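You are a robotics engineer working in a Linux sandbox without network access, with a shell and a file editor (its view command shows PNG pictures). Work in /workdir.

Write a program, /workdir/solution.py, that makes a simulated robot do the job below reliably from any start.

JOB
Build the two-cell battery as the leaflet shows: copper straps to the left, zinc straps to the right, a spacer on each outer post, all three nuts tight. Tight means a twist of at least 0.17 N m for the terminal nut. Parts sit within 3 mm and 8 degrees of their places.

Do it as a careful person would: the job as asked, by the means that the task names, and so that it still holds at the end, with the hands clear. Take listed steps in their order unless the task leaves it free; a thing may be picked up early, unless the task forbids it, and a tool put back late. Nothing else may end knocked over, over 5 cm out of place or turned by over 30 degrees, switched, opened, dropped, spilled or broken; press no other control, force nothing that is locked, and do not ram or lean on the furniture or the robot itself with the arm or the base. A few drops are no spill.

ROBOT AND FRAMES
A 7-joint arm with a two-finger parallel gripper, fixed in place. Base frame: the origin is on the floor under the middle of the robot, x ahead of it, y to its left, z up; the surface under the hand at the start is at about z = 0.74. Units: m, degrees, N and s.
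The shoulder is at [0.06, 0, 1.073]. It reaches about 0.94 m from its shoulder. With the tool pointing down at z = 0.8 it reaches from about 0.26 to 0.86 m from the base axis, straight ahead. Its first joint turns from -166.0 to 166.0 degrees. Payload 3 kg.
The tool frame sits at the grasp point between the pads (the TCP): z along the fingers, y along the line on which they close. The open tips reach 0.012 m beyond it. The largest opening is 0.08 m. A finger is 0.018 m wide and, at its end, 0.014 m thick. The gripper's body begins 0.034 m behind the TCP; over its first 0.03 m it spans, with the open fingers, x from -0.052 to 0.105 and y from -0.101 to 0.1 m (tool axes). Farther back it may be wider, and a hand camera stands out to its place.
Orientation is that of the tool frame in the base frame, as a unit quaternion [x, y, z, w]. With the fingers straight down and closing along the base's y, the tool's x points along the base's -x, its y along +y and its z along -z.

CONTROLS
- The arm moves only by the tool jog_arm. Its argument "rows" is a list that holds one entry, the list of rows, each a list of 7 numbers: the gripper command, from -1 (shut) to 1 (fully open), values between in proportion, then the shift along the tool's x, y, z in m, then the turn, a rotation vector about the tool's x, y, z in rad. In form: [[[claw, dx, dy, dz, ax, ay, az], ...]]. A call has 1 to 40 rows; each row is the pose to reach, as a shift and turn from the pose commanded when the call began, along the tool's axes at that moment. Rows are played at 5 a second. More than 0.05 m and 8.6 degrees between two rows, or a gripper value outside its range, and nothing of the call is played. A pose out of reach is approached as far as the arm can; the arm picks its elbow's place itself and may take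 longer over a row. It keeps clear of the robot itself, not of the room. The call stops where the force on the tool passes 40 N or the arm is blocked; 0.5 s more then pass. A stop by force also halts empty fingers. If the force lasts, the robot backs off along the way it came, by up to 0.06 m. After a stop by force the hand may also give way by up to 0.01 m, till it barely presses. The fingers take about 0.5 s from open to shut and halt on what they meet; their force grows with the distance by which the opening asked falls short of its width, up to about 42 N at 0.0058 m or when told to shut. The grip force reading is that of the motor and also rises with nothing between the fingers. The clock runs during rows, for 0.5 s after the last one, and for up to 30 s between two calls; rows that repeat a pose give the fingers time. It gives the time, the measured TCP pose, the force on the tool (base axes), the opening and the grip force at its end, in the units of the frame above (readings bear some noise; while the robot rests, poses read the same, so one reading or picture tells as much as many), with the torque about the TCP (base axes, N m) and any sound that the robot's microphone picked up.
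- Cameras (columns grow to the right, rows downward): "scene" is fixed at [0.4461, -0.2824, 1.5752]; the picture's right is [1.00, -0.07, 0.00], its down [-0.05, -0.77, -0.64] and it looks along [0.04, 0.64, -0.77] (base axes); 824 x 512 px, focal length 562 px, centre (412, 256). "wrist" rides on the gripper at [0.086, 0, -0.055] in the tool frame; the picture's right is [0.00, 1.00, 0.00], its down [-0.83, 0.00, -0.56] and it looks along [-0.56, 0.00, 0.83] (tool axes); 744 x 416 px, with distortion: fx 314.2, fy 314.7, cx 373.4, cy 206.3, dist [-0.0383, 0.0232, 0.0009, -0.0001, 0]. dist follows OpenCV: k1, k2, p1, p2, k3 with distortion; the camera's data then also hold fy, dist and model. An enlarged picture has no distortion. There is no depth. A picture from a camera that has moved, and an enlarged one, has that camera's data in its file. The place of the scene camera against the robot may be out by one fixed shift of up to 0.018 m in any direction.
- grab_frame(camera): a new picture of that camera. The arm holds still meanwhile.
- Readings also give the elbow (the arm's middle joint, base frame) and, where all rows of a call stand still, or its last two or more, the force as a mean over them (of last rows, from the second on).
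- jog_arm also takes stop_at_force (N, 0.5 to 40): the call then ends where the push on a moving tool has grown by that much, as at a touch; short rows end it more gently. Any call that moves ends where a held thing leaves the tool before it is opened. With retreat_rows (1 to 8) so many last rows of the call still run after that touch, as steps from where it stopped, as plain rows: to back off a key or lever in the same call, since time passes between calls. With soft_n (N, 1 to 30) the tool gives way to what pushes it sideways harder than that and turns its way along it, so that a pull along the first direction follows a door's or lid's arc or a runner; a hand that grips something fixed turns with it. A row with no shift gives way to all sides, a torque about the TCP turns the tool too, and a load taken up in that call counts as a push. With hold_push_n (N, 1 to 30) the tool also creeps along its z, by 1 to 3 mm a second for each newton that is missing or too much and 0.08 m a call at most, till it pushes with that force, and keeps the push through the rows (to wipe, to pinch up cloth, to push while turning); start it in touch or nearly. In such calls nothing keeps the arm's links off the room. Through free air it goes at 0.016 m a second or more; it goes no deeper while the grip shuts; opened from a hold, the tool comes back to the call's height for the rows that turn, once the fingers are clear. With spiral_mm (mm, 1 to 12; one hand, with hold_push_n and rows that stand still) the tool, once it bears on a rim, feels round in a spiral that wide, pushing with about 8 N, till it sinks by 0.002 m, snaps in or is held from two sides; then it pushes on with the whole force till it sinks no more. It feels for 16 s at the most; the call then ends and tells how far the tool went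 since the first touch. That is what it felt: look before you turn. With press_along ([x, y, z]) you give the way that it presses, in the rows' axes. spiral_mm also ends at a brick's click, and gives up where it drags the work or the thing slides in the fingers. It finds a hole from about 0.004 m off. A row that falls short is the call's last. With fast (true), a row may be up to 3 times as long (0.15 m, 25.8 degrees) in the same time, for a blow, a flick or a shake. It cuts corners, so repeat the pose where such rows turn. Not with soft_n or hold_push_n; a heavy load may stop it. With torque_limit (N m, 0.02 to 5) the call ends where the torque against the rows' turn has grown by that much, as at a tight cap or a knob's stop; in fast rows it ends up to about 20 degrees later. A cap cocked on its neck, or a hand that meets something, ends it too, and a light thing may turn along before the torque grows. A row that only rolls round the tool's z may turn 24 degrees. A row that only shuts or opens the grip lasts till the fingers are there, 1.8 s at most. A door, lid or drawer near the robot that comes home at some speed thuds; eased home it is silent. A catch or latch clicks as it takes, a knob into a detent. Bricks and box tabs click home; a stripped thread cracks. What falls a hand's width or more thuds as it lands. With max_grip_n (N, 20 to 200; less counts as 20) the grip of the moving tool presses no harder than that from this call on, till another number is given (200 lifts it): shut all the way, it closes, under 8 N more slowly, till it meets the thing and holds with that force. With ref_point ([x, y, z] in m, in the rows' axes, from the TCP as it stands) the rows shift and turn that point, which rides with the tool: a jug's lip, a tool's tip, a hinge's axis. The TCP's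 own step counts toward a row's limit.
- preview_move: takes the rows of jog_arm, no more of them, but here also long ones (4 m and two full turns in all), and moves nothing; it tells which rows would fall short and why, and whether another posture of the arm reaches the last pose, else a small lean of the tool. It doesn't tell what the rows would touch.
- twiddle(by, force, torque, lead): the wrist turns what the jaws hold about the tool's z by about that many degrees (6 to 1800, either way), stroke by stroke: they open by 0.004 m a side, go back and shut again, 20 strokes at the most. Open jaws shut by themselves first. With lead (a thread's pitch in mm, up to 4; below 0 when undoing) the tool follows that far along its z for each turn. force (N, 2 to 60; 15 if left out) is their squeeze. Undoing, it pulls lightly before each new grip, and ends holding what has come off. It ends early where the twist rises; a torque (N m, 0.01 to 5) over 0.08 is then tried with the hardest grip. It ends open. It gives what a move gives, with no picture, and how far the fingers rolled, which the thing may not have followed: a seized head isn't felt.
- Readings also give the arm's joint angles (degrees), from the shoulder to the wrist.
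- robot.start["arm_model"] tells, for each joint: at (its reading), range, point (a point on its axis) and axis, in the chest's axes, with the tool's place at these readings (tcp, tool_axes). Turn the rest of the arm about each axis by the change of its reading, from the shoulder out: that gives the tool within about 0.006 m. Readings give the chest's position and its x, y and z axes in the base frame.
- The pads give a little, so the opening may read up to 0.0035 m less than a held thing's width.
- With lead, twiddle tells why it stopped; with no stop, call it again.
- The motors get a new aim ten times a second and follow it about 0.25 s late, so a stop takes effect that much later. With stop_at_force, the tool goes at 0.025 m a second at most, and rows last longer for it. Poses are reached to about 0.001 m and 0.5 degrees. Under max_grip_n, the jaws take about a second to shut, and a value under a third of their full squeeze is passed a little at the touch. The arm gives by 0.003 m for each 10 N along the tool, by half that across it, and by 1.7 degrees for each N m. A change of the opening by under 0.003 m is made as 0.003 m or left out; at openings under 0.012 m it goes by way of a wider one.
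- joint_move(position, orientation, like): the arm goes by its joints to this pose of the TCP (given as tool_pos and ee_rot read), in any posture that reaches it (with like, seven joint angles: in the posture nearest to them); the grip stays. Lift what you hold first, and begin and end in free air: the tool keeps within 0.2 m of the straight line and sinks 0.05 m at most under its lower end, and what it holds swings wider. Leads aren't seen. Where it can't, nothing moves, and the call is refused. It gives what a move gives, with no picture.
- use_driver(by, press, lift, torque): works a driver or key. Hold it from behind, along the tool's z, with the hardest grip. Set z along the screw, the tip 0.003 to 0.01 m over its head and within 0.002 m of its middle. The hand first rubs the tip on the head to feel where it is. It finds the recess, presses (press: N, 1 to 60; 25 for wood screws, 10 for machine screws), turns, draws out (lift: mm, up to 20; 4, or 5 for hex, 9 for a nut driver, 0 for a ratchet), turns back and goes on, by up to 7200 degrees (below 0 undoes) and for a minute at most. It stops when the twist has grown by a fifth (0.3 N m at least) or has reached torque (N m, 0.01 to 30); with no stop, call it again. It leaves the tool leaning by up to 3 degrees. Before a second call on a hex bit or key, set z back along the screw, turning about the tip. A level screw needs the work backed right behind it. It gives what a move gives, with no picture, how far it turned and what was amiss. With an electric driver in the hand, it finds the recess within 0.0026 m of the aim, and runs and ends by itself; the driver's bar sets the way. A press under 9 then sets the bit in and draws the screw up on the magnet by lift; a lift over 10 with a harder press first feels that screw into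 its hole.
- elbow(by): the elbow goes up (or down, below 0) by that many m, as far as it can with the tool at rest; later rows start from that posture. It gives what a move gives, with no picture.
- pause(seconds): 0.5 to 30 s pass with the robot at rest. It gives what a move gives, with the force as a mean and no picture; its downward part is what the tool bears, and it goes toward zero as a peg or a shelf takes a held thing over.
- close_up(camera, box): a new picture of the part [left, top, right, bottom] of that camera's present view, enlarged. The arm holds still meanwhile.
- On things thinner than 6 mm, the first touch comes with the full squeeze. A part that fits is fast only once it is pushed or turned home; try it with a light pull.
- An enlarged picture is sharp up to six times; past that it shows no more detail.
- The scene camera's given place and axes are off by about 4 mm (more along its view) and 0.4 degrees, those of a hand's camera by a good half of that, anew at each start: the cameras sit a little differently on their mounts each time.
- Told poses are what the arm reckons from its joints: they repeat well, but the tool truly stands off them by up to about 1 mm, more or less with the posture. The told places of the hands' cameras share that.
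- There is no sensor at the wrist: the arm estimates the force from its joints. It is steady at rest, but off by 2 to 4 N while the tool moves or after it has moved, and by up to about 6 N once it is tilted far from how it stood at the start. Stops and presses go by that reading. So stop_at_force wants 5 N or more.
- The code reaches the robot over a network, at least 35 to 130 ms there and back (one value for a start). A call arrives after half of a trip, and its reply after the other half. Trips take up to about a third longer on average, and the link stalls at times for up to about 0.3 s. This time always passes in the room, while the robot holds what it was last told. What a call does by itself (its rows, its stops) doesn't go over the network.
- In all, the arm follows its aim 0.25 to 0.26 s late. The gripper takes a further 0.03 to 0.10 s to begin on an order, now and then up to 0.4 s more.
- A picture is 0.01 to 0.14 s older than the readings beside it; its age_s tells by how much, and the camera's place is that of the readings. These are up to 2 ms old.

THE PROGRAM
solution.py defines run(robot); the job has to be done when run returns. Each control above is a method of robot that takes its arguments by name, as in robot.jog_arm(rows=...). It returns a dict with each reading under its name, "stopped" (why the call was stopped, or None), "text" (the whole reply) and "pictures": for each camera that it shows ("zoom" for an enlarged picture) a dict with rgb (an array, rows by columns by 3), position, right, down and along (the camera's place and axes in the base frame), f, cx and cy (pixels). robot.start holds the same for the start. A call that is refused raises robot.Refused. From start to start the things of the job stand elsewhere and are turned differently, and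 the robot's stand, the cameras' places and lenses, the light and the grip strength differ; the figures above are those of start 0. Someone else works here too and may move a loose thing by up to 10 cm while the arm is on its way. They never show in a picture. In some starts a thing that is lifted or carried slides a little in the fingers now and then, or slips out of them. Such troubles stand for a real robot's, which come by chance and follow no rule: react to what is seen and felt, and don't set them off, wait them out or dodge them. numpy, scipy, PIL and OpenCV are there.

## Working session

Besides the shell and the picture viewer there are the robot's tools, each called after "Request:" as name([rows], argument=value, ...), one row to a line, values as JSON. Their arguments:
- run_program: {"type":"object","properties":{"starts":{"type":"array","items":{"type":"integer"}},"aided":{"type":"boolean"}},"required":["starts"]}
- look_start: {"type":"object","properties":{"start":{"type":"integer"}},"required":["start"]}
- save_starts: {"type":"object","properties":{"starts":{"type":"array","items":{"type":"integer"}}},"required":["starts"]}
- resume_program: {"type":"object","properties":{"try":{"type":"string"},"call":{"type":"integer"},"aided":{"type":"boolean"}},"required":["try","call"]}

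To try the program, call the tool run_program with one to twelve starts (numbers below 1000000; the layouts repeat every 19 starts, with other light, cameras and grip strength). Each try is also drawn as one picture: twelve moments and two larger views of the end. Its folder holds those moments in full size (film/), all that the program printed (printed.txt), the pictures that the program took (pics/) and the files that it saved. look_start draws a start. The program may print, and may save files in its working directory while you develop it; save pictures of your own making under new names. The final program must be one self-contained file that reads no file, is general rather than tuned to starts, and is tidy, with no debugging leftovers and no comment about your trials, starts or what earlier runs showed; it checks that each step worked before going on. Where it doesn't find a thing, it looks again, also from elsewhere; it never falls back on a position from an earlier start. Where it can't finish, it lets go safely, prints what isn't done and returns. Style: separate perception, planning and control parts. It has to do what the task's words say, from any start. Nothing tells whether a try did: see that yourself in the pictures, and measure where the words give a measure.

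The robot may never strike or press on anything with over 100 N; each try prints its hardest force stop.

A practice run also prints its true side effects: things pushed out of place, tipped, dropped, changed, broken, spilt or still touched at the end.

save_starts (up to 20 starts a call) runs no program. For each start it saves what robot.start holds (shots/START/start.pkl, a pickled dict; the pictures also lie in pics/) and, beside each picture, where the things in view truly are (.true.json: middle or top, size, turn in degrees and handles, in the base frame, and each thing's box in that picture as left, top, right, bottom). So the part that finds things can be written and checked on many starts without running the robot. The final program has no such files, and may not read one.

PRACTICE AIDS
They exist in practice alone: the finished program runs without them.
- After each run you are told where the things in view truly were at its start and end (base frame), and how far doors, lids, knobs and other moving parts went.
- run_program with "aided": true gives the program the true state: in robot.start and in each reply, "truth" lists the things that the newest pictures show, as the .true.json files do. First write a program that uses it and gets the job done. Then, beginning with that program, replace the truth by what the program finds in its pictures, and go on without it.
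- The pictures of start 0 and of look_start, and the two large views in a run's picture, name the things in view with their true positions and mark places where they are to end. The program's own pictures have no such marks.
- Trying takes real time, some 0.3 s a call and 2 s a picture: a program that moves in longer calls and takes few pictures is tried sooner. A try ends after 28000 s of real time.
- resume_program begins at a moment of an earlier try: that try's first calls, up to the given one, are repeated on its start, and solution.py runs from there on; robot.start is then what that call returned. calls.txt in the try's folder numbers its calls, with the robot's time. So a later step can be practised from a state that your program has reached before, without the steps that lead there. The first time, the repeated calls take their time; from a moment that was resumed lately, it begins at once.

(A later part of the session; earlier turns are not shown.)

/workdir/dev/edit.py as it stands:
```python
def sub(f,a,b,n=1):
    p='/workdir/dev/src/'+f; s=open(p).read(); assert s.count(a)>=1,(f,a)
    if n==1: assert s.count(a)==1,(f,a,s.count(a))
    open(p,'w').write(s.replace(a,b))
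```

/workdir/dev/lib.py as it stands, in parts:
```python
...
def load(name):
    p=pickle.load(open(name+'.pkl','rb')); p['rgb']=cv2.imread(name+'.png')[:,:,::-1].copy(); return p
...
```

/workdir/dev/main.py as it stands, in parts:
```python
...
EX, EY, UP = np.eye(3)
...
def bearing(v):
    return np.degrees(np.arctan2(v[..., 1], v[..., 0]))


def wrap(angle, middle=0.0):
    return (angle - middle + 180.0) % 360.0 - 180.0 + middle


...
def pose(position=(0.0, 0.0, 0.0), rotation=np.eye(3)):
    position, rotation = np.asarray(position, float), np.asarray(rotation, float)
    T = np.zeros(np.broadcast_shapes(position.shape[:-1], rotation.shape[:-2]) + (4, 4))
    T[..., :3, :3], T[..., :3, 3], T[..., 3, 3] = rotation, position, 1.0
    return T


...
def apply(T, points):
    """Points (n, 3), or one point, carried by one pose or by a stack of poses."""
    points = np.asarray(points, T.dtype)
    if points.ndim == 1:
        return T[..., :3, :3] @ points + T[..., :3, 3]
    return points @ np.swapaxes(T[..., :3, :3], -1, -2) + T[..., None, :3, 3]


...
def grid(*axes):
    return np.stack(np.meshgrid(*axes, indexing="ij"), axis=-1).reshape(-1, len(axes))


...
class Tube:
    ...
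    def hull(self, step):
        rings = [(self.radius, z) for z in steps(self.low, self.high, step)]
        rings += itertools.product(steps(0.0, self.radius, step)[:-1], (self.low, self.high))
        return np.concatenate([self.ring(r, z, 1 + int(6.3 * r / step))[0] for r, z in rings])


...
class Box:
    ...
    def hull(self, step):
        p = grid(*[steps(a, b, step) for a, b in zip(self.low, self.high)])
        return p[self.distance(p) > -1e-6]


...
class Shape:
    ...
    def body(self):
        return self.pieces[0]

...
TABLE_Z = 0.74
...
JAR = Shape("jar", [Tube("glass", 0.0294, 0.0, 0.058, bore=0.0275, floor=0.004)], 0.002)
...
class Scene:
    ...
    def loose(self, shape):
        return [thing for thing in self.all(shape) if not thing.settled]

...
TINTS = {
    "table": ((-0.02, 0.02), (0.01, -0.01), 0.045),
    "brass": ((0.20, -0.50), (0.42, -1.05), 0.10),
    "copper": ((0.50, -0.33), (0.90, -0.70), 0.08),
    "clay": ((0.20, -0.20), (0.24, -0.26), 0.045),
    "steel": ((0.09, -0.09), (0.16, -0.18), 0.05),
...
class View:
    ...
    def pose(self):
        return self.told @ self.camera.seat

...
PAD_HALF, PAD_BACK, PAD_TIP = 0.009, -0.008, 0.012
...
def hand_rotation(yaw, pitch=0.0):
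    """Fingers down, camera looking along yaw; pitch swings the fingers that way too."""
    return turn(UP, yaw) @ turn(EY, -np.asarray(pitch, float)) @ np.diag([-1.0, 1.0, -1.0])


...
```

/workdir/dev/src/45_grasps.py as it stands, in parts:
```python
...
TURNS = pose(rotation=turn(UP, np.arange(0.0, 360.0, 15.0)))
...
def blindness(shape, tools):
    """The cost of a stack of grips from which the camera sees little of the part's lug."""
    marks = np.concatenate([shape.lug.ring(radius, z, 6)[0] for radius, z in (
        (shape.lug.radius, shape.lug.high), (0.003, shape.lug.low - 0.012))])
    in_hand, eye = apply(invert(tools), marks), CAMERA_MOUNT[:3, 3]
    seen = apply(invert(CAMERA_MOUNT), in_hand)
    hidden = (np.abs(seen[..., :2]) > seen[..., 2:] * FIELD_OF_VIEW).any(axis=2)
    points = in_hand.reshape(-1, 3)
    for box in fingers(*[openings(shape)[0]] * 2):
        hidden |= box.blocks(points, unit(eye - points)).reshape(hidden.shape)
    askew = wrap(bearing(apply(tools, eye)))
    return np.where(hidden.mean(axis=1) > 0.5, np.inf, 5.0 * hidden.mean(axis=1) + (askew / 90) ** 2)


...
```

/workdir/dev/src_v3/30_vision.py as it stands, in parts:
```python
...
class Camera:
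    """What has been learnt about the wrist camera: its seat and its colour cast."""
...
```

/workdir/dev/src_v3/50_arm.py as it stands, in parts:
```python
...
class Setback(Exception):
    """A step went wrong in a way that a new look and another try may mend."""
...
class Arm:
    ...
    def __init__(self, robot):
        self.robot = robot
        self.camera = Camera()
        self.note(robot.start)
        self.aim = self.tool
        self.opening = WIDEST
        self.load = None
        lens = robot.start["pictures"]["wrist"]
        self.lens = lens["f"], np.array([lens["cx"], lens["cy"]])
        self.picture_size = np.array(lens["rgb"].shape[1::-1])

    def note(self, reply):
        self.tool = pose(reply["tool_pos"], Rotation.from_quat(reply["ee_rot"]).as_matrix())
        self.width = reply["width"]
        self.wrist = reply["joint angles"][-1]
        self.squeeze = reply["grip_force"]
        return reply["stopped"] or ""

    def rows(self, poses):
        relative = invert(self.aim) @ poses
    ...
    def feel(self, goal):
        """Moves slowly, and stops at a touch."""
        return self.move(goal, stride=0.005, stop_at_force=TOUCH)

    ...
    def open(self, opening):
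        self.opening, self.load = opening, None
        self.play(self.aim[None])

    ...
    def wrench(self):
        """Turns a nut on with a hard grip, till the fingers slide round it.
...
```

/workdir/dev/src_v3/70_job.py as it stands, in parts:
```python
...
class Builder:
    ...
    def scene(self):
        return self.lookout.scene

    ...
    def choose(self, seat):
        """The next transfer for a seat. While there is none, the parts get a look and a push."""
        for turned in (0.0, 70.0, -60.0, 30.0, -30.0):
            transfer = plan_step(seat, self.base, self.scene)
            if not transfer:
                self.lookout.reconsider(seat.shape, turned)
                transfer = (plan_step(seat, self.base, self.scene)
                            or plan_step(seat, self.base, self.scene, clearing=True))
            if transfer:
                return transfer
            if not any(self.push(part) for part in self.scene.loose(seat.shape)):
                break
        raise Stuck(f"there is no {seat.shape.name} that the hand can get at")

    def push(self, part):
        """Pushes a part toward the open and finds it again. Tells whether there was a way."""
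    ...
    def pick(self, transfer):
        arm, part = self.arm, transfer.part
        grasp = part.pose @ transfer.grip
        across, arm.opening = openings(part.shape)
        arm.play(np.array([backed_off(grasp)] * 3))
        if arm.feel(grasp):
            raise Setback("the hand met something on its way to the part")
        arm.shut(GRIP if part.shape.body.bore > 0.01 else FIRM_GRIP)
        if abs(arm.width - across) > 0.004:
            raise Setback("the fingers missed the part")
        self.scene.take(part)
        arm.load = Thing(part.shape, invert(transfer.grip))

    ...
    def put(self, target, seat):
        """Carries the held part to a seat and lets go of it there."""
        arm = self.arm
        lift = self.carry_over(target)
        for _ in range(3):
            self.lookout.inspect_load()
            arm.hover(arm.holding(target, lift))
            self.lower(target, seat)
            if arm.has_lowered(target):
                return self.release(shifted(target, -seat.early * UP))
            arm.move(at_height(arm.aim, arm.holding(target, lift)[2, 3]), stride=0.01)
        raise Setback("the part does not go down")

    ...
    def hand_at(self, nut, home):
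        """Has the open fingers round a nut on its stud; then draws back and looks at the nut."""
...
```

```bash
cd /workdir/dev; python - <<'E'
from edit import sub
sub('50_arm.py','''        self.squeeze = reply["grip_force"]
        return reply["stopped"] or ""
''','''        self.squeeze = reply["grip_force"]
        leant, self.leans = self.leans, "leant on" in reply["text"]
        return reply["stopped"] or ("the arm touched something" if self.leans > leant else "")
''')
sub('50_arm.py','''        self.camera = Camera()
        self.note(robot.start)
''','''        self.camera = Camera()
        self.leans = False
        self.note(robot.start)
''')
sub('70_job.py','''        if arm.feel(grasp):
            raise Setback("the hand met something on its way to the part")
''','''        if arm.feel(grasp):
            self.scene.barred.append(grasp)
            raise Setback("the hand met something on its way to the part")
''')
sub('70_job.py','''            if not any(self.push(part) for part in self.scene.loose(seat.shape)):
                break
''','''            if not any(self.push(part) for part in self.scene.loose(seat.shape)):
                self.scene.barred.clear()
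''')
sub('70_job.py','''        for _ in range(3):
            with self.hand_at(nut, home):
                self.arm.wrench()''','''        for _ in range(6):
            with self.hand_at(nut, home):
                self.arm.wrench()''')
E
cd ..; python dev/build.py; python - <<'E'
import pickle
s=pickle.load(open('/workdir/shots/0/start.pkl','rb')); print(list(s.keys()))
E
cat dev/src/30_vision.py
```

```text
['stopped', 'text', 't', 'tool_pos', 'ee_rot', 'wrist_force', 'moment', 'width', 'grip_force', 'joint angles', 'elbow', 'chest position', 'chest axes', 'pictures', 'arm_model']
# ======================================================================================
# Perception: pictures, and matching shapes to them
# ======================================================================================

# A tint is log(R/G), log(B/G), counted from that of the table top. The tints of a material
# lie within some width of a line between two ends.
TINTS = {
    "table": ((-0.02, 0.02), (0.01, -0.01), 0.045),
    "brass": ((0.20, -0.50), (0.42, -1.05), 0.10),
    "copper": ((0.50, -0.33), (0.90, -0.70), 0.08),
    "clay": ((0.20, -0.20), (0.24, -0.26), 0.045),
    "steel": ((0.09, -0.09), (0.16, -0.18), 0.05),
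    "paper": ((0.11, -0.11), (0.16, -0.16), 0.05),
    "wood": ((0.33, -0.38), (0.46, -0.54), 0.06),
    "dark wood": ((0.28, -0.15), (0.45, -0.32), 0.06),
    "red": ((0.55, -0.12), (1.10, -0.17), 0.09),
}
DIRECTIONS = 8
FAIR = 0.48


class Camera:
    """What has been learnt about the wrist camera: its seat and its colour cast."""

    def __init__(self):
        self.seat = pose()
        self.cast = np.zeros(2, np.float32)


class View:
    """One undistorted picture. Cover holds, for each pixel, how far off a finger hides it."""

    def __init__(self, picture, camera, fingers=()):
        self.rgb = np.asarray(picture["rgb"], np.uint8)
        axes = np.column_stack([picture["right"], picture["down"], picture["along"]])
        self.told = pose(picture["position"], Rotation.from_matrix(axes).as_matrix())
        self.f = float(picture["f"])
        self.centre = np.array([picture["cx"], picture["cy"]], np.float32) - 0.5
        self.camera = camera
        self.height, self.width = self.rgb.shape[:2]
        self.cover = np.full((self.height, self.width), np.inf, np.float32)
        for uv, depth in sorted(map(self.project, fingers), key=lambda seen: -seen[1].min()):
            self.hide(uv, depth.min())
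        self.maps = {}

    def hide(self, uv, depth):
        outline = cv2.convexHull(np.clip(uv, -1e4, 1e4).astype(np.int32))
        cv2.fillConvexPoly(self.cover, outline, depth)

    @property
    def pose(self):
        return self.told @ self.camera.seat

    @property
    def eye(self):
        return self.pose[:3, 3]

    def pixels(self, local):
        depth = np.maximum(local[..., 2], 1e-3)
        return local[..., :2] * (self.f / depth)[..., None] + self.centre, depth

    def project(self, points):
        return self.pixels(apply(invert(self.pose), points))

    def cells(self, uv, depth):
        """Flat pixel indices, and whether a point at that depth shows there."""
        u, v = np.rint(uv[..., 0]), np.rint(uv[..., 1])
        inside = (u >= 2) & (u < self.width - 2) & (v >= 2) & (v < self.height - 2)
        index = np.where(inside, v * self.width + u, 0).astype(np.int32)
        return index, inside & (depth < self.cover.ravel()[index])

    def blurred(self, width):
        return cv2.GaussianBlur(self.rgb.astype(np.float32), (0, 0), width) + 8.0

    @cached_property
    def tint(self):
        logs = np.log(self.blurred(0.7))
        return cv2.GaussianBlur(logs[..., ::2] - logs[..., 1:2], (0, 0), 0.7)

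    @cached_property
    def slopes(self):
        """Colour gradients along u and v, in units of the picture's own noise."""
        sharp, level, slopes = self.blurred(0.7), self.blurred(3.0), []
        for way in ((1, 0), (0, 1)):
            slope = cv2.Sobel(sharp, cv2.CV_32F, *way, scale=0.125) / level
            colour = cv2.GaussianBlur(slope[..., ::2] - slope[..., 1:2], (0, 0), 0.7)
            slopes.append(np.dstack([slope.mean(axis=2), colour]))
        du, dv = slopes
        noise = np.median(np.linalg.norm(du[::3, ::3], axis=2))
        return du / (2.5 * noise + 0.004), dv / (2.5 * noise + 0.004)

    def edge_strength(self, du, dv, nu, nv):
        across, along = du * nu + dv * nv, du * nv - dv * nu
        across, along = (np.sqrt(np.einsum("...c,...c", g, g)) for g in (across, along))
        return np.maximum(across - along, 0.0)

    def edge_map(self, spread):
        """For each direction of an edge's normal: is there one within spread pixels?"""
        if spread not in self.maps:
            disc = cv2.getStructuringElement(cv2.MORPH_ELLIPSE, (2 * spread + 1,) * 2)
            layers = []
            for nu, nv, _ in heading(np.arange(DIRECTIONS) * 180.0 / DIRECTIONS).tolist():
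                strength = self.edge_strength(*self.slopes, nu, nv)
                layer = cv2.dilate(strength ** 2 / (strength ** 2 + 4.0), disc)
                layers.append(cv2.GaussianBlur(layer, (0, 0), 0.5 * spread + 0.3))
            layers = np.maximum(np.array(layers) - 0.5 * np.mean(layers, axis=0), 0.0)
            self.maps[spread] = (255 * layers).astype(np.uint8).reshape(DIRECTIONS, -1)
        return self.maps[spread]

    def likeness(self, material):
        """How much each pixel looks like the material, from 0 to 255. Glass shows as edges."""
        if material == "glass":
            return self.edge_map(2).max(axis=0).reshape(self.cover.shape) * np.isinf(self.cover)
        if material not in self.maps:
            first, last, width = map(np.float32, TINTS[material])
            line, off = last - first, self.tint - self.camera.cast - first
            off -= np.clip(off @ line / (line @ line), 0, 1)[..., None] * line
            far = (off[..., 0] ** 2 + off[..., 1] ** 2) / width ** 2
            self.maps[material] = (255 / (1 + far ** 2)).astype(np.uint8)
        return self.maps[material]


@dataclass
class Fit:
    """Quality is how well the edges in sight match, seen their share and count their number."""
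    pose: np.ndarray
    quality: float = 0.0
    seen: float = 0.0
    count: int = 0

    @property
    def evidence(self):
        return (self.quality - FAIR) * self.count


def visible_edges(shape, T, view, others):
    """Points and tangents, in the base frame, of the edges that the view shows."""
    eye = apply(invert(T), view.eye)
    rows = shape.fine_edges
    rays = unit(eye - rows[:, 0])
    rows = rows[np.einsum("nkc,nc->nk", rows[:, 2:], rays).max(axis=1) > 0.05]
    sides = np.concatenate([piece.outline(eye, shape.step) for piece in shape.pieces])
    points = apply(T, np.concatenate([rows[:, 0], sides]))
    tangents = np.concatenate([rows[:, 1], np.tile(UP, (len(sides), 1))]) @ T[:3, :3].T
    shown = view.cells(*view.project(points))[1]
    total = len(points)
    points, tangents = points[shown], tangents[shown]
    rays = unit(view.eye - points)
    free = np.ones(len(points), bool)
    for other, place in [(shape, T), *others]:
        to_other = apply(place, other.middle) - points
        if (np.linalg.norm(np.cross(to_other, rays), axis=1) < other.size).any():
            free &= ~other.blocks(apply(invert(place), points), rays @ place[:3, :3])
    return points[free], tangents[free], free.sum() / max(total, 1)


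def unexplained(view, scene):
    """A copy of the view that hides the edges of the known things, and the leaflet's print."""
    rest, lines = copy.copy(view), np.zeros(view.cover.shape, np.uint8)
    for thing in scene.things:
        points, tangents, _ = visible_edges(thing.shape, thing.pose, view, scene.besides(thing))
        ends = points[:, None] + thing.shape.step * np.array([[-0.6], [0.6]]) * tangents[:, None]
        cv2.polylines(lines, np.rint(view.project(ends)[0]).astype(np.int32), False, 1, 5)
    rest.cover = np.where(lines, np.float32(0.0), view.cover)
    for leaflet in scene.all(LEAFLET):
        uv, depth = view.project(apply(leaflet.pose, LEAFLET.hull))
        if (depth > 0.03).any():
            rest.hide(uv[depth > 0.03], 0.0)
    return rest


def edge_candidates(view, points, tangents, pivot, reach, keep=5):
    """Looks across each edge point for edges in the picture.

    Gives their offsets and weights, the size of a pixel, and how a small shift and a
    turn about the pivot move the point across its edge. All lengths are metres there.
    """
    uv, depth = view.project(points)
    along = unit(view.project(points + 1e-4 * tangents)[0] - uv)
    normal = np.column_stack([along[:, 1], -along[:, 0]])
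    pixel = depth / view.f
    slant = -np.einsum("nc,nc->n", normal, uv - view.centre) / view.f
    across = np.column_stack([normal, slant]) @ view.pose[:3, :3].T
    jacobian = np.hstack([across, np.cross(points - pivot, across)])
    half = int(np.clip(reach / np.median(pixel), 3, 90))
    offsets = np.arange(-half, half + 1, dtype=np.float32)
    where = (uv[:, None] + normal[:, None] * offsets[:, None]).astype(np.float32)
    du, dv = (cv2.remap(s, where, None, cv2.INTER_LINEAR) for s in view.slopes)
    strength = view.edge_strength(du, dv, normal[:, None, :1], normal[:, None, 1:])
    strength *= view.cells(where, depth[:, None])[1]
    a, b, c = strength[:, :-2], strength[:, 1:-1], strength[:, 2:]
    weight = np.where((b > a) & (b >= c), b ** 2 / (b ** 2 + 2.0), 0.0)
    exact = offsets[1:-1] + np.clip(0.5 * (a - c) / np.minimum(a - 2 * b + c, -1e-6), -1, 1)
    best = np.argsort(-weight, axis=1)[:, :keep]
    return (np.take_along_axis(exact, best, 1) * pixel[:, None],
            np.take_along_axis(weight, best, 1), pixel, jacobian)


def fit_shape(shape, guess, views, slack, reach, frame=np.eye(3), others=(), pivot=None):
    """Moves a shape till its edges lie on those of the pictures.

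    Slack holds the expected errors of the guess: three shifts and three turns along the
    axes of the frame, about the pivot. Reach is how far off an edge may be at first.
    """
    pivot = shape.middle if pivot is None else pivot
    root = np.kron(np.eye(2), frame) * np.r_[slack[:3], np.radians(slack[3:])]
    prior = np.linalg.inv(root @ root.T)
    random = np.random.default_rng(0)
    T, moved, quality, seen = guess, np.zeros(6), 0.0, 0.0
    for width, starts in ((reach, 40), (reach / 2.5, 12), (reach / 6, 1), (0.0, 0)):
        centre = apply(T, pivot)
        edges = [(v, *visible_edges(shape, T, v, others)) for v in views]
        found = [edge_candidates(v, p, t, centre, width) for v, p, t, _ in edges if len(p) > 5]
        if not found:
            return Fit(guess)
        offset, weight, pixel, J = (np.concatenate(column) for column in zip(*found))
        sharp = np.hypot(0.6 * pixel, 0.00008)[:, None]
        if not starts:
            quality = (weight * np.exp(-0.125 * (offset / sharp) ** 2)).max(axis=1).mean()
            seen = sum(share for *_, share in edges)
            break
        x = random.normal(size=(starts, 6)) @ root.T
        x *= np.minimum(1.0, 0.4 * width / np.sqrt(((x @ J.T) ** 2).mean(axis=1)))[:, None]
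        x[0] = 0.0
        for blur in width * np.array([0.25, 0.17, 0.12, 0.08, 0.05, 0.03, 0.015, 0.0, 0.0]):
            sigma = np.hypot(sharp, blur)
            miss = offset - (x @ J.T)[..., None]
            vote = weight * np.exp(-0.5 * (miss / sigma) ** 2)
            mass = vote.sum(axis=2) + 0.15
            scale = 0.3 / (mass * sigma[:, 0] ** 2)
            H = np.einsum("kn,ni,nj->kij", (mass - 0.15) * scale, J, J, optimize=True) + prior
            g = ((vote * miss).sum(axis=2) * scale) @ J - (x + moved) @ prior
            x += np.linalg.solve(H, g[..., None])[..., 0]
        cost = 0.5 * np.einsum("ki,ij,kj->k", x + moved, prior, x + moved)
        step = x[np.argmax(0.3 * np.log(mass).sum(axis=1) - cost)]
        moved += step
        R = Rotation.from_rotvec(step[3:]).as_matrix()
        T = pose(centre + step[:3] - R @ centre, R) @ T
    return Fit(T, float(quality), float(seen), len(offset))


def calibrate(camera, base, views, rounds=2):
    """Finds the camera's true seat from views of the base. Gives the base's pose, or None."""
    marks = []
    for view in views:
        fit = fit_shape(BASE, base, [view], (0.003, 0.003, 0.003, 0.5, 0.5, 0.8), 0.009)
        if fit.quality > 0.4:
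            points = visible_edges(BASE, fit.pose, view, ())[0][::5]
            marks.append((view, apply(invert(fit.pose), points), view.project(points)[0]))
    if len(marks) < 3:
        return None

    def poses(x):
        x = x * [*[0.002] * 3, *[0.004] * 3, 0.02, 0.02, 0.0003, 5.0]
        seat = pose(x[:3], Rotation.from_rotvec(x[3:6]).as_matrix())
        return seat, at_height(base, TABLE_Z) @ pose(x[6:9], turn(UP, x[9]))

    def misses(x):
        seat, place = poses(x)
        rows = [x]
        for view, local, seen in marks:
            uv, depth = view.pixels(apply(invert(view.told @ seat) @ place, local))
            miss = (uv - seen) * depth[:, None] / view.f
            rows.append(miss.ravel() / (0.0001 * np.sqrt(len(local))))
        return np.concatenate(rows)

    camera.seat, base = poses(least_squares(misses, np.zeros(10), diff_step=1e-3).x)
    return base if rounds == 1 else calibrate(camera, base, views, rounds - 1)
```

```bash
cd /workdir; cat dev/src/35_search.py; cat dev/stub.py
```

```text
# ======================================================================================
# Perception: finding the table and the things on it
# ======================================================================================

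def blue_pixels(view):
    blueness = cv2.GaussianBlur(view.tint[..., 1] - view.tint[..., 0], (0, 0), 2.0)
    return (blueness > np.percentile(blueness, 90) - 0.11) & np.isinf(view.cover)


def find_table(views):
    """The rectangle round the blue table top, as an empty scene. None if there is none."""
    cell = 0.005
    ticks = np.arange(-1.3, 1.3, cell)
    floor = grid(ticks, ticks, [TABLE_Z])
    blue = np.zeros(len(floor), bool)
    for view in views:
        uv, depth = view.project(floor)
        index, shown = view.cells(uv, depth)
        blue |= shown & (depth > 0.05) & blue_pixels(view).ravel()[index]
    mask = cv2.morphologyEx(blue.reshape(len(ticks), -1).astype(np.uint8), cv2.MORPH_OPEN,
                            np.ones((3, 3), np.uint8))
    count, labels, stats, _ = cv2.connectedComponentsWithStats(
        cv2.dilate(mask, np.ones((19, 19), np.uint8)))
    if count < 2:
        return None
    top = floor[((labels == 1 + stats[1:, cv2.CC_STAT_AREA].argmax()) & (mask > 0)).ravel()]
    middle, size, angle = cv2.minAreaRect(top[:, :2].astype(np.float32))
    middle = np.r_[middle, 0.0]
    quarters = round((bearing(middle) - angle) / 90.0)
    size, angle = np.roll(size, quarters) + cell, angle + 90.0 * quarters
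    return Scene(pose(middle - heading(angle) * size[0] / 2, turn(UP, angle)), size)


def in_pieces(function, poses, size=2000):
    return np.concatenate([function(poses[k:k + size]) for k in range(0, len(poses), size)])


def colour_match(cores, poses, views):
    """For a stack of poses: how much the views show each material at its points."""
    total, weight = np.zeros(len(poses)), np.zeros(len(poses))
    for view in views:
        relative = (invert(view.pose) @ poses).astype(np.float32)
        for material in [material for material in cores if material in TINTS]:
            index, shown = view.cells(*view.pixels(apply(relative, cores[material])))
            total += (view.likeness(material).ravel()[index] * shown).mean(axis=1)
            weight += shown.mean(axis=1)
    return total / 255 / (weight + 0.3)


def edge_match(shape, poses, views, tolerance, most=60):
    """For a stack of poses: how well the views show the shape's edges near there."""
    edges = shape.coarse_edges[::1 + len(shape.coarse_edges) // most].astype(np.float32)
    total, weight = np.zeros(len(poses)), np.zeros(len(poses))
    for view in views:
        uv, depth = view.project(apply(poses, shape.middle))
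        margin = view.f * shape.size / depth
        near = (np.abs(uv - view.centre) < view.centre.max() + margin[:, None]).all(axis=1)
        if not near.any():
            continue
        relative = (invert(view.pose) @ poses[near]).astype(np.float32)
        eye = -np.einsum("nji,nj->ni", relative[:, :3, :3], relative[:, :3, 3])
        facing = np.any([eye @ edges[:, k].T > (edges[:, k] * edges[:, 0]).sum(axis=1)
                         for k in (2, 3)], axis=0)
        sides = shape.body.outline(eye, 6 * shape.step).astype(np.float32)
        points = np.concatenate([apply(relative, edges[:, 0]), apply(relative, sides)], axis=1)
        tangents = np.concatenate([edges[:, 1], np.tile(np.float32(UP), (sides.shape[1], 1))])
        t = tangents @ np.swapaxes(relative[:, :3, :3], 1, 2)
        du, dv = (t[..., k] * points[..., 2] - t[..., 2] * points[..., k] for k in (0, 1))
        direction = np.rint(np.arctan2(du, -dv) * (DIRECTIONS / np.pi)).astype(int) % DIRECTIONS
        index, shown = view.cells(*view.pixels(points))
        facing = np.hstack([facing, np.ones(sides.shape[:2], bool)])
        spread = tolerance * view.f / np.median(depth[near])
        found = view.edge_map(2 if spread < 3.2 else 5)[direction, index]
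        count = np.maximum(facing.sum(axis=1), 1)
        total[near] += (found * (shown & facing)).sum(axis=1) / count
        weight[near] += (shown & facing).sum(axis=1) / count
    return total / 255 / (weight + 0.5)


def clashes(shape, poses, scene):
    """Which poses would put the shape's body inside a thing that is already known."""
    core = shape.cores[shape.body.material]
    inside = np.zeros((len(poses), len(core)), bool)
    for other, place in scene.besides():
        near = np.linalg.norm(apply(poses, shape.middle) - apply(place, other.middle),
                              axis=1) < shape.size + other.size
        nests = getattr(other.body, "bore", 0.0) > getattr(shape.body, "radius", 1.0)
        if near.any() and not nests:
            inside[near] |= other.distance(apply(invert(place) @ poses[near], core)) < 0.0005
    return inside.mean(axis=1) > 0.45


def distinct(shape, poses, scores, count, apart):
    """Indices of the best poses that differ by some distance, two at most for one place."""
    marks = [shape.middle, 2 * shape.middle] + ([] if shape.round else [shape.size * EX])
    marks, chosen, scores = apply(poses, np.array(marks)), [], scores.copy()
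    while len(chosen) < count and scores.max() > 0:
        chosen.append(scores.argmax())
        gaps = np.linalg.norm(marks - marks[chosen[-1]], axis=2)
        same_place = gaps[:, 0] < apart
        scores[same_place if same_place[chosen].sum() > 1 else gaps.max(axis=1) < apart] = 0
    return chosen


def colour_at(piece, points, views):
    """How much the views show the piece's material round each of the points."""
    total, seen = np.zeros(len(points)), np.full(len(points), 0.3)
    breadth = np.median(np.ptp(piece.hull(0.01), axis=0)) * (0.6 if piece.material in TINTS else 1.3)
    for view in views:
        uv, depth = view.project(points)
        index, shown = view.cells(uv, depth)
        if shown.any():
            blur = 1 + int(breadth * view.f / np.median(depth[shown]))
            total += cv2.blur(view.likeness(piece.material), (blur, blur)).ravel()[index] * shown
            seen += shown
    return total / 255 / seen


def resting_poses(shape, stance, spots, views, tolerance, most):
    """Batches of poses of a shape that rests in the stance, turned any way, on likely spots."""
    turns = np.arange(0.0, 360.0, np.degrees(min(1.6 * tolerance / shape.size, 0.8)))
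    rotations = turn(UP, [0.0] if shape.round and abs(stance[2, 2]) > 0.99 else turns) @ stance
    mark = shape.pieces[shape.mark]
    places = spots - UP * ((shape.hull - mark.middle) @ stance[2]).min()
    likely = colour_at(mark, places, views)
    best = np.argsort(-likely)[:most // len(rotations)]
    places = places[best[likely[best] > (0.08 if mark.material in TINTS else 0.0)]]
    for first in range(0, len(places), 1000):
        batch = places[first:first + 1000, None] - rotations @ mark.middle
        yield pose(batch, rotations).reshape(-1, 4, 4)


def guesses(shape, stances, spots, views, scene, tolerance, count):
    """The most likely rough poses of a shape."""
    def first_look(T):
        if shape is JAR:
            return edge_match(shape, T, views, tolerance, most=24)
        return colour_match(shape.cores, T, views)

    poses, scores = np.zeros((0, 4, 4)), np.zeros(0)
    most = (300000 if shape is JAR else 100000) // len(stances)
    for stance in stances:
        for more in resting_poses(shape, stance, spots, views, tolerance, most):
            poses, scores = np.r_[poses, more], np.r_[scores, in_pieces(first_look, more)]
            best = np.argsort(-scores)[:15000]
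            poses, scores = poses[best], scores[best]
    poses = poses[~clashes(shape, poses, scene)][:5000]
    if not len(poses):
        return []
    scores = in_pieces(lambda T: edge_match(shape, T, views, tolerance, most=100)
                       * (0.3 + colour_match(shape.cores, T, views)), poses)
    return poses[distinct(shape, poses, scores, count, 0.5 * shape.size)]


def find_leaflet(views, scene):
    """The leaflet faces the robot and leans back. Its white margin borders on the table."""
    half, stance = LEAFLET.body.high[1], turn(EY, LEAFLET_LEAN)
    across, up = np.linspace(-half + 0.01, half - 0.01, 8), np.linspace(0.02, 0.14, 3)
    margin = np.r_[grid([0.0], across, [0.007]), grid([0.0], [0.007 - half, half - 0.007], up)]
    border = np.r_[grid([0.0], across, [-0.012]), grid([0.0], [-0.012 - half, half + 0.012], [0.02])]
    depth, width = scene.table_size
    places = grid(np.arange(0.2, depth, 0.008), np.arange(half - width / 2, width / 2 - half, 0.008),
                  [TABLE_Z])
    poses = scene.table @ pose(places[:, None], turn(UP, np.arange(-30.0, 31.0, 2.0)) @ stance)
    poses = poses.reshape(-1, 4, 4)
    scores = in_pieces(lambda T: colour_match({"paper": margin}, T, views)
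                       * colour_match({"table": border}, T, views), poses)
    if scores.max() < 0.2:
        return None
    return Thing(LEAFLET, poses[scores.argmax()])


def upright(T, pivot):
    """The pose stood upright by the least turn about a point of the thing."""
    axis = unit(np.cross(T[:3, 2], UP))
    R = turn(axis, lean(T)) @ T[:3, :3]
    return pose(apply(T, pivot) - R @ pivot, R)


def end_for_end(shape, T):
    return T @ pose(2 * shape.middle, turn(EX, 180.0))


def best_views(shape, T, views, count):
    """The views that show the most of a thing, and largest."""
    def worth(view):
        uv, depth = view.project(apply(T, shape.hull[::7]))
        return view.cells(uv, depth)[1].mean() ** 2 * view.f / np.median(depth)
    return sorted(views, key=worth, reverse=True)[:count]


def locate(shape, guess, views, others, error=0.003):
    """Refines a rough pose. A thing counts as level unless a leaning pose fits clearly better."""
    views = best_views(shape, guess, views, 4)
    yaw = np.degrees(error / shape.size) if not shape.round else 0.01
    level = Fit(guess)
    if lean(guess) < 30:
        standing, floor = upright(guess, shape.middle), TABLE_Z + SOCKET_FLOOR * (shape is ROD)
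        if standing[2, 3] < floor + 0.004:
            standing = at_height(standing, floor)
        level = fit_shape(shape, standing, views, (error, error, 0.0005, 0.1, 0.1, yaw), 3 * error,
                          others=others)
        if shape not in PARTS:
            return level
    tilt = np.degrees(min(error / shape.size, 0.2))
    free = fit_shape(shape, guess, views, (error, error, 0.003, tilt, tilt, tilt), 3 * error,
                     others=others)
    sunk = max(TABLE_Z - 0.001 - apply(free.pose, shape.hull)[:, 2].min(), 0.0)
    return free if free.quality > level.quality + 0.05 + 30.0 * sunk else level


def right_way_up(shape, fit, views, others, bias=1.0):
    """Turns a fit end for end, if the views speak for that more than bias times as much."""
    flipped = locate(shape, end_for_end(shape, fit.pose), views, others)
    return flipped if flipped.evidence > bias * max(fit.evidence, 20.0) else fit


def locate_held(shape, tool, hold, view, others):
    """Refines a part's pose in the fingers. It can slide and turn, but only along the pads."""
    fits = []
    for shift, angle in ((0.002, 4.0), (0.005, 12.0)):
        slack = (shift, 0.0005, 1.3 * shift, 0.7, angle, 1.5 * angle)
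        fits.append(fit_shape(shape, tool @ hold, [view], slack, 4 * shift, tool[:3, :3], others,
                              pivot=invert(hold)[:3, 3]))
        if fits[-1].quality > 0.62:
            break
    return max(fits, key=lambda fit: fit.quality)


def locate_post(post, view, others):
    """How far a post shows off its place, across the line of sight."""
    tip = apply(post, STUD_TOP * UP)
    sight = unit(tip - view.eye)
    level = unit(np.cross(UP, sight))
    frame = np.column_stack([level, np.cross(sight, level), sight])
    fit = fit_shape(POST, post, [view], (0.001, 0.001, 1e-5, 0.01, 0.01, 0.01), 0.003, frame,
                    others, pivot=STUD_TOP * UP)
    return apply(fit.pose, STUD_TOP * UP) - tip if fit.quality > FAIR else np.zeros(3)


def lying_stances(shape, tilt=90.0):
    """The two ways for a part to lie on its side; a lug then rests on the table too."""
    if shape.round:
        return turn(EY, [tilt, -tilt])
    roll = np.degrees(np.arccos((shape.body.radius - shape.lug.radius) / STRAP_REACH))
    return turn(EY, tilt) @ turn(UP, [roll, -roll])


def fallen_stances(shape):
    """How a part may come to rest in the open after a fall."""
    if shape.round:
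        return turn(EY, {SPACER: [0.0], NUT: [0.0, 25.0, 90.0, 180.0]}.get(shape, [0, 90, 180]))
    rolls = turn(UP, np.arange(0.0, 360.0, 45.0))
    return np.concatenate([turn(EY, [0.0, 150.0, 180.0]), lying_stances(shape),
                           turn(EY, 90.0) @ rolls])


def leaning_stances(shape):
    """How a part may come to rest against another thing."""
    if shape.round:
        tilts = np.array([20.0, 40.0, 58.0, 75.0])
        return turn(EY, tilts if shape is SPACER else np.r_[tilts, 180.0 - tilts])
    rolls = turn(UP, np.arange(0.0, 360.0, 45.0))
    return np.concatenate([turn(EY, tilt) @ rolls for tilt in (30.0, 60.0, 75.0, 115.0, 150.0)])


def table_spots(scene, step):
    """Points on the table's top, but for those under the leaflet."""
    depth, half = scene.table_size / [1, 2]
    spots = apply(scene.table, grid(steps(0.0, depth, step), steps(-half, half, step), [TABLE_Z]))
    leaflet = Ground(replace(scene, things=scene.all(LEAFLET)), walls=TABLE_Z)
    return spots[leaflet.height(spots, 2) < TABLE_Z + 0.002]


def search(shape, views, scene, near=None, anyhow=False, count=5):
    """Fits of the shape to the views, the best first. Near is a point and a radius."""
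    tolerance = 0.003 if shape in PARTS else 0.007
    spots = table_spots(scene, 1.4 * tolerance)
    if near:
        spots = spots[span(spots, near[0]) < near[1]]
    supports = Ground(scene, [t for t in scene.things if t.shape not in (BASE, BOARD, BLOCK)])
    raised = np.column_stack([spots[:, :2], supports.height(spots, 2 if shape is ROD else 0)])
    anywhere = np.r_[spots, raised[np.abs(raised[:, 2] - TABLE_Z - 0.025) < 0.02]]
    usual = {NUT: anywhere, SPACER: anywhere, ROD: spots + SOCKET_FLOOR * UP}.get(shape, spots)
    chances = [(turn(EY, [0.0, 25.0, 90.0] if shape is NUT else [0.0]), usual)]
    if anyhow and shape is JAR:
        views = [unexplained(view, scene) for view in views]
    if anyhow and shape in PARTS:
        gaps = [other.distance(apply(invert(T), anywhere)) for other, T in scene.besides()]
        chances += [(fallen_stances(shape), anywhere),
                    (leaning_stances(shape), anywhere[np.min(gaps, axis=0) < 1.3 * shape.size])]
    rough = [T for stances, places in chances
             for T in guesses(shape, stances, places, views, scene, tolerance, count)]
    fits = [locate(shape, T, views, scene.besides(), tolerance) for T in rough]
    fits = [right_way_up(shape, fit, views, scene.besides())
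            if shape in (JAR, POT, NUT) and lean(fit.pose) > 30.0 else fit
            for fit in fits if fit.quality > FAIR and fit.seen > 0.5]
    return sorted(fits, key=lambda fit: -fit.quality * (
        1.0 + colour_match(shape.cores, fit.pose[None], views)[0]))


import sys; sys.path.insert(0,'/workdir/dev')
import harness, main
harness.DROP={}
harness.MOCK=None
def run(robot): harness.run(main,robot)
```

```bash
cd /workdir; awk 'length>100 {print FILENAME": "FNR": "$0}' dev/src/*.py; python -m pyflakes dev/main.py 2>&1 | head; python - <<'E'
import ast,re
src=open('/workdir/dev/main.py').read(); tree=ast.parse(src)
names=set()
for n in ast.walk(tree):
    if isinstance(n,(ast.FunctionDef,ast.ClassDef)): names.add(n.name)
for n in tree.body:
    if isinstance(n,ast.Assign):
        for t in n.targets:
            for x in ast.walk(t):
                if isinstance(x,ast.Name): names.add(x.id)
    if isinstance(n,(ast.Import,ast.ImportFrom)):
        for a in n.names: names.add(a.asname or a.name)
print([n for n in names if len(re.findall(r'\b'+n+r'\b',src))<2])
E
```

```text
dev/src/35_search.py: 108:     breadth = np.median(np.ptp(piece.hull(0.01), axis=0)) * (0.6 if piece.material in TINTS else 1.3)
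dev/src/35_search.py: 160:     border = np.r_[grid([0.0], across, [-0.012]), grid([0.0], [-0.012 - half, half + 0.012], [0.02])]
dev/src/35_search.py: 162:     places = grid(np.arange(0.2, depth, 0.008), np.arange(half - width / 2, width / 2 - half, 0.008),
dev/src/45_grasps.py: 117:     return np.where(hidden.mean(axis=1) > 0.5, np.inf, 5.0 * hidden.mean(axis=1) + (askew / 90) ** 2)
dev/src/45_grasps.py: 321:     tools = pose(apply(jar.pose, (JAR.body.high + PAD_TIP - 0.006) * UP), hand_rotation(0.0)) @ TURNS
python3.13: No module named pyflakes
['__post_init__']
```

```bash
cd /workdir/dev; python - <<'E'
from edit import sub
sub('35_search.py','''    breadth = np.median(np.ptp(piece.hull(0.01), axis=0)) * (0.6 if piece.material in TINTS else 1.3)
''','''    share = 0.6 if piece.material in TINTS else 1.3
    breadth = share * np.median(np.ptp(piece.hull(0.01), axis=0))
''')
sub('35_search.py','''    border = np.r_[grid([0.0], across, [-0.012]), grid([0.0], [-0.012 - half, half + 0.012], [0.02])]
    depth, width = scene.table_size
    places = grid(np.arange(0.2, depth, 0.008), np.arange(half - width / 2, width / 2 - half, 0.008),
                  [TABLE_Z])
''','''    border = np.r_[grid([0.0], across, [-0.012]),
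                   grid([0.0], [-0.012 - half, half + 0.012], [0.02])]
    depth, play = scene.table_size / [1, 2] - [0.0, half]
    places = grid(np.arange(0.2, depth, 0.008), np.arange(-play, play, 0.008), [TABLE_Z])
''')
sub('45_grasps.py','''    askew = wrap(bearing(apply(tools, eye)))
    return np.where(hidden.mean(axis=1) > 0.5, np.inf, 5.0 * hidden.mean(axis=1) + (askew / 90) ** 2)
''','''    share, askew = hidden.mean(axis=1), wrap(bearing(apply(tools, eye)))
    return np.where(share > 0.5, np.inf, 5.0 * share + (askew / 90) ** 2)
''')
sub('45_grasps.py','''    tools = pose(apply(jar.pose, (JAR.body.high + PAD_TIP - 0.006) * UP), hand_rotation(0.0)) @ TURNS
''','''    mouth = apply(jar.pose, JAR.body.high * UP)
    tools = pose(mouth + (PAD_TIP - 0.006) * UP, hand_rotation(0.0)) @ TURNS
''')
E
cd ..; python dev/build.py; cp dev/stub.py solution.py
```

```text
(no output)
```

Request:
run_program(starts=[106,132,131,135], aided=true)

```text
start 106: the program ran to its end; ended at 2031 s after 623 calls; force stops 0; side effects: none; picture: runs/026_start106/film.png
truly, at the start (base frame, m): battery jar middle [0.131, 0.623, 0.769], turned -26.0 degrees; copper sleeve middle [0.332, 0.618, 0.785], turned -62.0 degrees; porous pot middle [0.513, 0.324, 0.781], turned 121.0 degrees; zinc rod middle [0.702, 0.361, 0.797], turned -14.0 degrees; spacer washer middle [0.441, 0.292, 0.758], turned -42.0 degrees; battery jar middle [0.288, 0.475, 0.769], turned -84.0 degrees; copper sleeve middle [0.488, 0.544, 0.785], turned 66.0 degrees; porous pot middle [0.593, 0.239, 0.781], turned 34.0 degrees; zinc rod middle [0.715, 0.412, 0.797], turned -14.0 degrees; spacer washer middle [0.478, 0.259, 0.758], turned -42.0 degrees; terminal nut middle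 [0.193, 0.505, 0.747], turned 55.0 degrees; terminal nut middle [0.333, 0.297, 0.747], turned 83.0 degrees; terminal nut middle [0.467, 0.356, 0.747], turned -151.0 degrees; parts board middle [0.404, 0.325, 0.748], turned -42.0 degrees
truly, at the end (base frame, m): battery jar middle [0.528, 0.416, 0.781], turned -176.0 degrees; copper sleeve middle [0.516, 0.428, 0.801], turned -45.0 degrees; porous pot middle [0.528, 0.415, 0.797], turned 151.0 degrees; zinc rod middle [0.547, 0.397, 0.813], turned -45.0 degrees; spacer washer middle [0.564, 0.38, 0.844], turned 7.0 degrees; battery jar middle [0.457, 0.487, 0.781], turned 152.0 degrees; copper sleeve middle [0.446, 0.498, 0.801], turned -46.0 degrees; porous pot middle [0.458, 0.485, 0.797], turned 64.0 degrees; zinc rod middle [0.476, 0.469, 0.813], turned -45.0 degrees; spacer washer middle [0.422, 0.522, 0.848], turned 18.0 degrees; terminal nut middle [0.423, 0.522, 0.857], turned -7.0 degrees; terminal nut middle [0.493, 0.451, 0.857], turned 96.0 degrees; terminal nut middle [0.564, 0.381, 0.857], turned 94.0 degrees; rod block middle [0.708, 0.387, 0.76], turned -14.0 degrees; parts board middle [0.404, 0.325, 0.748], turned -42.0 degrees; leaflet middle [0.74, 0.644, 0.873], turned -49.0 degrees
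truly, parts that move: lab balance tare button slides from 0 (shut) to 2 (open) mm: -0 at the start, -0 to -0 on the way, -0 at the end; lab balance side door slides from 0 (shut) to 108 (open) mm: 0 at the start, 0 to 0 on the way, 0 at the end
The battery is built and its three nuts are tight.
real 2491 cpu 77 s 442 MB sim 2030.7

start 132: the program ran to its end; ended at 696 s after 281 calls; force stops 0; side effects: none; picture: runs/026_start132/film.png
truly, at the start (base frame, m): battery jar middle [0.369, 0.328, 0.769], turned -21.0 degrees; copper sleeve middle [0.405, 0.668, 0.785], turned 72.0 degrees; porous pot middle [0.912, 0.31, 0.781], turned -122.0 degrees; zinc rod middle [0.716, 0.144, 0.797], turned -34.0 degrees; spacer washer middle [0.536, 0.294, 0.758], turned -44.0 degrees; battery jar middle [0.319, 0.432, 0.769], turned 162.0 degrees; copper sleeve middle [0.561, 0.583, 0.785], turned 135.0 degrees; porous pot middle [0.623, 0.129, 0.781], turned -14.0 degrees; zinc rod middle [0.745, 0.187, 0.797], turned -34.0 degrees; spacer washer middle [0.572, 0.26, 0.758], turned -44.0 degrees; terminal nut middle [0.453, 0.365, 0.755], turned 172.0 degrees; terminal nut middle [0.518, 0.396, 0.747], turned -173.0 degrees; terminal nut middle [0.467, 0.266, 0.747], turned -122.0 degrees
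truly, at the end (base frame, m): battery jar middle [0.635, 0.381, 0.781], turned -6.0 degrees; copper sleeve middle [0.552, 0.463, 0.801], turned -45.0 degrees; porous pot middle [0.298, 0.489, 0.781], turned 61.0 degrees; battery jar middle [0.564, 0.451, 0.781], turned 161.0 degrees; copper sleeve middle [0.623, 0.393, 0.801], turned -45.0 degrees; porous pot middle [0.564, 0.451, 0.797], turned 61.0 degrees; terminal nut middle [0.518, 0.396, 0.747], turned -173.0 degrees; parts board middle [0.5, 0.329, 0.748], turned -44.0 degrees; 20 g calibration weight middle [0.198, 0.834, 0.916], turned -45.0 degrees; safety spectacles middle [0.031, 0.751, 0.924], turned -55.0 degrees; weight tray middle [0.184, 0.849, 0.907], turned -45.0 degrees; 50 g calibration weight middle [0.175, 0.857, 0.92], turned -45.0 degrees
truly, parts that move: lab balance tare button slides from 0 (shut) to 2 (open) mm: -0 at the start, -0 to -0 on the way, -0 at the end
right porous pot: the arm did not get there: the pose was not reached
right porous pot: the arm did not get there: the pose was not reached
right porous pot: the arm did not get there: the pose was not reached
right porous pot: the arm did not get there: the pose was not reached
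right porous pot: the arm did not get there: the pose was not reached
Stopped: the right porous pot did not work out
Not done: right porous pot, left spacer, right spacer, left zinc rod, right zinc rod, left nut, middle nut, right nut
real 1023 cpu 96 s 376 MB sim 696.4

start 131: the program ran to its end; ended at 1440 s after 423 calls; force stops 0; side effects: none; picture: runs/026_start131/film.png
truly, at the start (base frame, m): battery jar middle [0.312, 0.754, 0.769], turned -111.0 degrees; copper sleeve middle [0.388, 0.569, 0.785], turned 161.0 degrees; porous pot middle [0.311, 0.498, 0.781], turned -85.0 degrees; zinc rod middle [0.778, 0.372, 0.797], turned -38.0 degrees; spacer washer middle [0.565, 0.329, 0.758], turned -42.0 degrees; battery jar middle [0.195, 0.606, 0.769], turned 13.0 degrees; copper sleeve middle [0.488, 0.745, 0.785], turned 91.0 degrees; porous pot middle [0.639, 0.191, 0.781], turned -89.0 degrees; zinc rod middle [0.81, 0.413, 0.797], turned -38.0 degrees; spacer washer middle [0.603, 0.295, 0.758], turned -42.0 degrees; terminal nut middle [0.434, 0.491, 0.747], turned 110.0 degrees; terminal nut middle [0.502, 0.372, 0.755], turned 148.0 degrees; terminal nut middle [0.395, 0.321, 0.747], turned -116.0 degrees
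truly, at the end (base frame, m): battery jar middle [0.565, 0.451, 0.781], turned -55.0 degrees; copper sleeve middle [0.482, 0.534, 0.801], turned -45.0 degrees; porous pot middle [0.564, 0.451, 0.797], turned -70.0 degrees; zinc rod middle [0.512, 0.504, 0.813], turned -45.0 degrees; spacer washer middle [0.6, 0.416, 0.844], turned 4.0 degrees; battery jar middle [0.494, 0.522, 0.781], turned 61.0 degrees; copper sleeve middle [0.552, 0.464, 0.801], turned -45.0 degrees; porous pot middle [0.494, 0.522, 0.797], turned -29.0 degrees; zinc rod middle [0.583, 0.433, 0.813], turned -46.0 degrees; spacer washer middle [0.458, 0.557, 0.848], turned 17.0 degrees; terminal nut middle [0.6, 0.416, 0.857], turned -174.0 degrees; terminal nut middle [0.529, 0.486, 0.857], turned 152.0 degrees; terminal nut middle [0.458, 0.557, 0.857], turned -103.0 degrees; parts board middle [0.528, 0.362, 0.748], turned -42.0 degrees; rod block middle [0.793, 0.393, 0.76], turned -38.0 degrees; leaflet middle [0.74, 0.725, 0.873], turned -44.0 degrees
right copper sleeve: the copper sleeve is not where it should be
The battery is built and its three nuts are tight.
real 1883 cpu 84 s 383 MB sim 1439.5

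start 135: the program ran to its end; ended at 1618 s after 538 calls; force stops 0; side effects: none; picture: runs/026_start135/film.png
truly, at the start (base frame, m): battery jar middle [0.191, 0.472, 0.769], turned 12.0 degrees; copper sleeve middle [0.402, 0.591, 0.785], turned -10.0 degrees; porous pot middle [0.525, 0.171, 0.781], turned 120.0 degrees; zinc rod middle [0.699, 0.228, 0.797], turned -47.0 degrees; spacer washer middle [0.474, 0.137, 0.758], turned -45.0 degrees; battery jar middle [0.276, 0.223, 0.769], turned -133.0 degrees; copper sleeve middle [0.264, 0.375, 0.785], turned 36.0 degrees; porous pot middle [0.579, 0.078, 0.781], turned -73.0 degrees; zinc rod middle [0.737, 0.264, 0.797], turned -47.0 degrees; spacer washer middle [0.509, 0.101, 0.758], turned -45.0 degrees; terminal nut middle [0.351, 0.327, 0.747], turned -33.0 degrees; terminal nut middle [0.299, 0.287, 0.747], turned -140.0 degrees; terminal nut middle [0.371, 0.135, 0.747], turned -72.0 degrees; safety spectacles middle [-0.04, 0.609, 0.924], turned -55.0 degrees; 20 g calibration weight middle [0.127, 0.693, 0.916], turned -45.0 degrees; 50 g calibration weight middle [0.105, 0.716, 0.92], turned -45.0 degrees
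truly, at the end (base frame, m): battery jar middle [0.564, 0.238, 0.781], turned -3.0 degrees; copper sleeve middle [0.553, 0.251, 0.801], turned -45.0 degrees; porous pot middle [0.494, 0.308, 0.797], turned -180.0 degrees; zinc rod middle [0.583, 0.221, 0.813], turned -46.0 degrees; spacer washer middle [0.459, 0.345, 0.848], turned -45.0 degrees; battery jar middle [0.494, 0.309, 0.781], turned -119.0 degrees; copper sleeve middle [0.482, 0.321, 0.801], turned -45.0 degrees; porous pot middle [0.564, 0.239, 0.797], turned -13.0 degrees; zinc rod middle [0.512, 0.292, 0.813], turned -46.0 degrees; spacer washer middle [0.599, 0.203, 0.844], turned -45.0 degrees; terminal nut middle [0.6, 0.204, 0.857], turned 14.0 degrees; terminal nut middle [0.458, 0.345, 0.857], turned -124.0 degrees; terminal nut middle [0.529, 0.274, 0.857], turned -60.0 degrees; rod block middle [0.717, 0.247, 0.76], turned -47.0 degrees; parts board middle [0.438, 0.172, 0.748], turned -45.0 degrees; leaflet middle [0.747, 0.506, 0.873], turned -51.0 degrees
truly, parts that move: lab balance tare button slides from 0 (shut) to 2 (open) mm: -0 at the start, -0 to -0 on the way, -0 at the end
left copper sleeve: the part slipped out of the fingers
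The battery is built and its three nuts are tight.
real 2094 cpu 71 s 379 MB sim 1617.5
```

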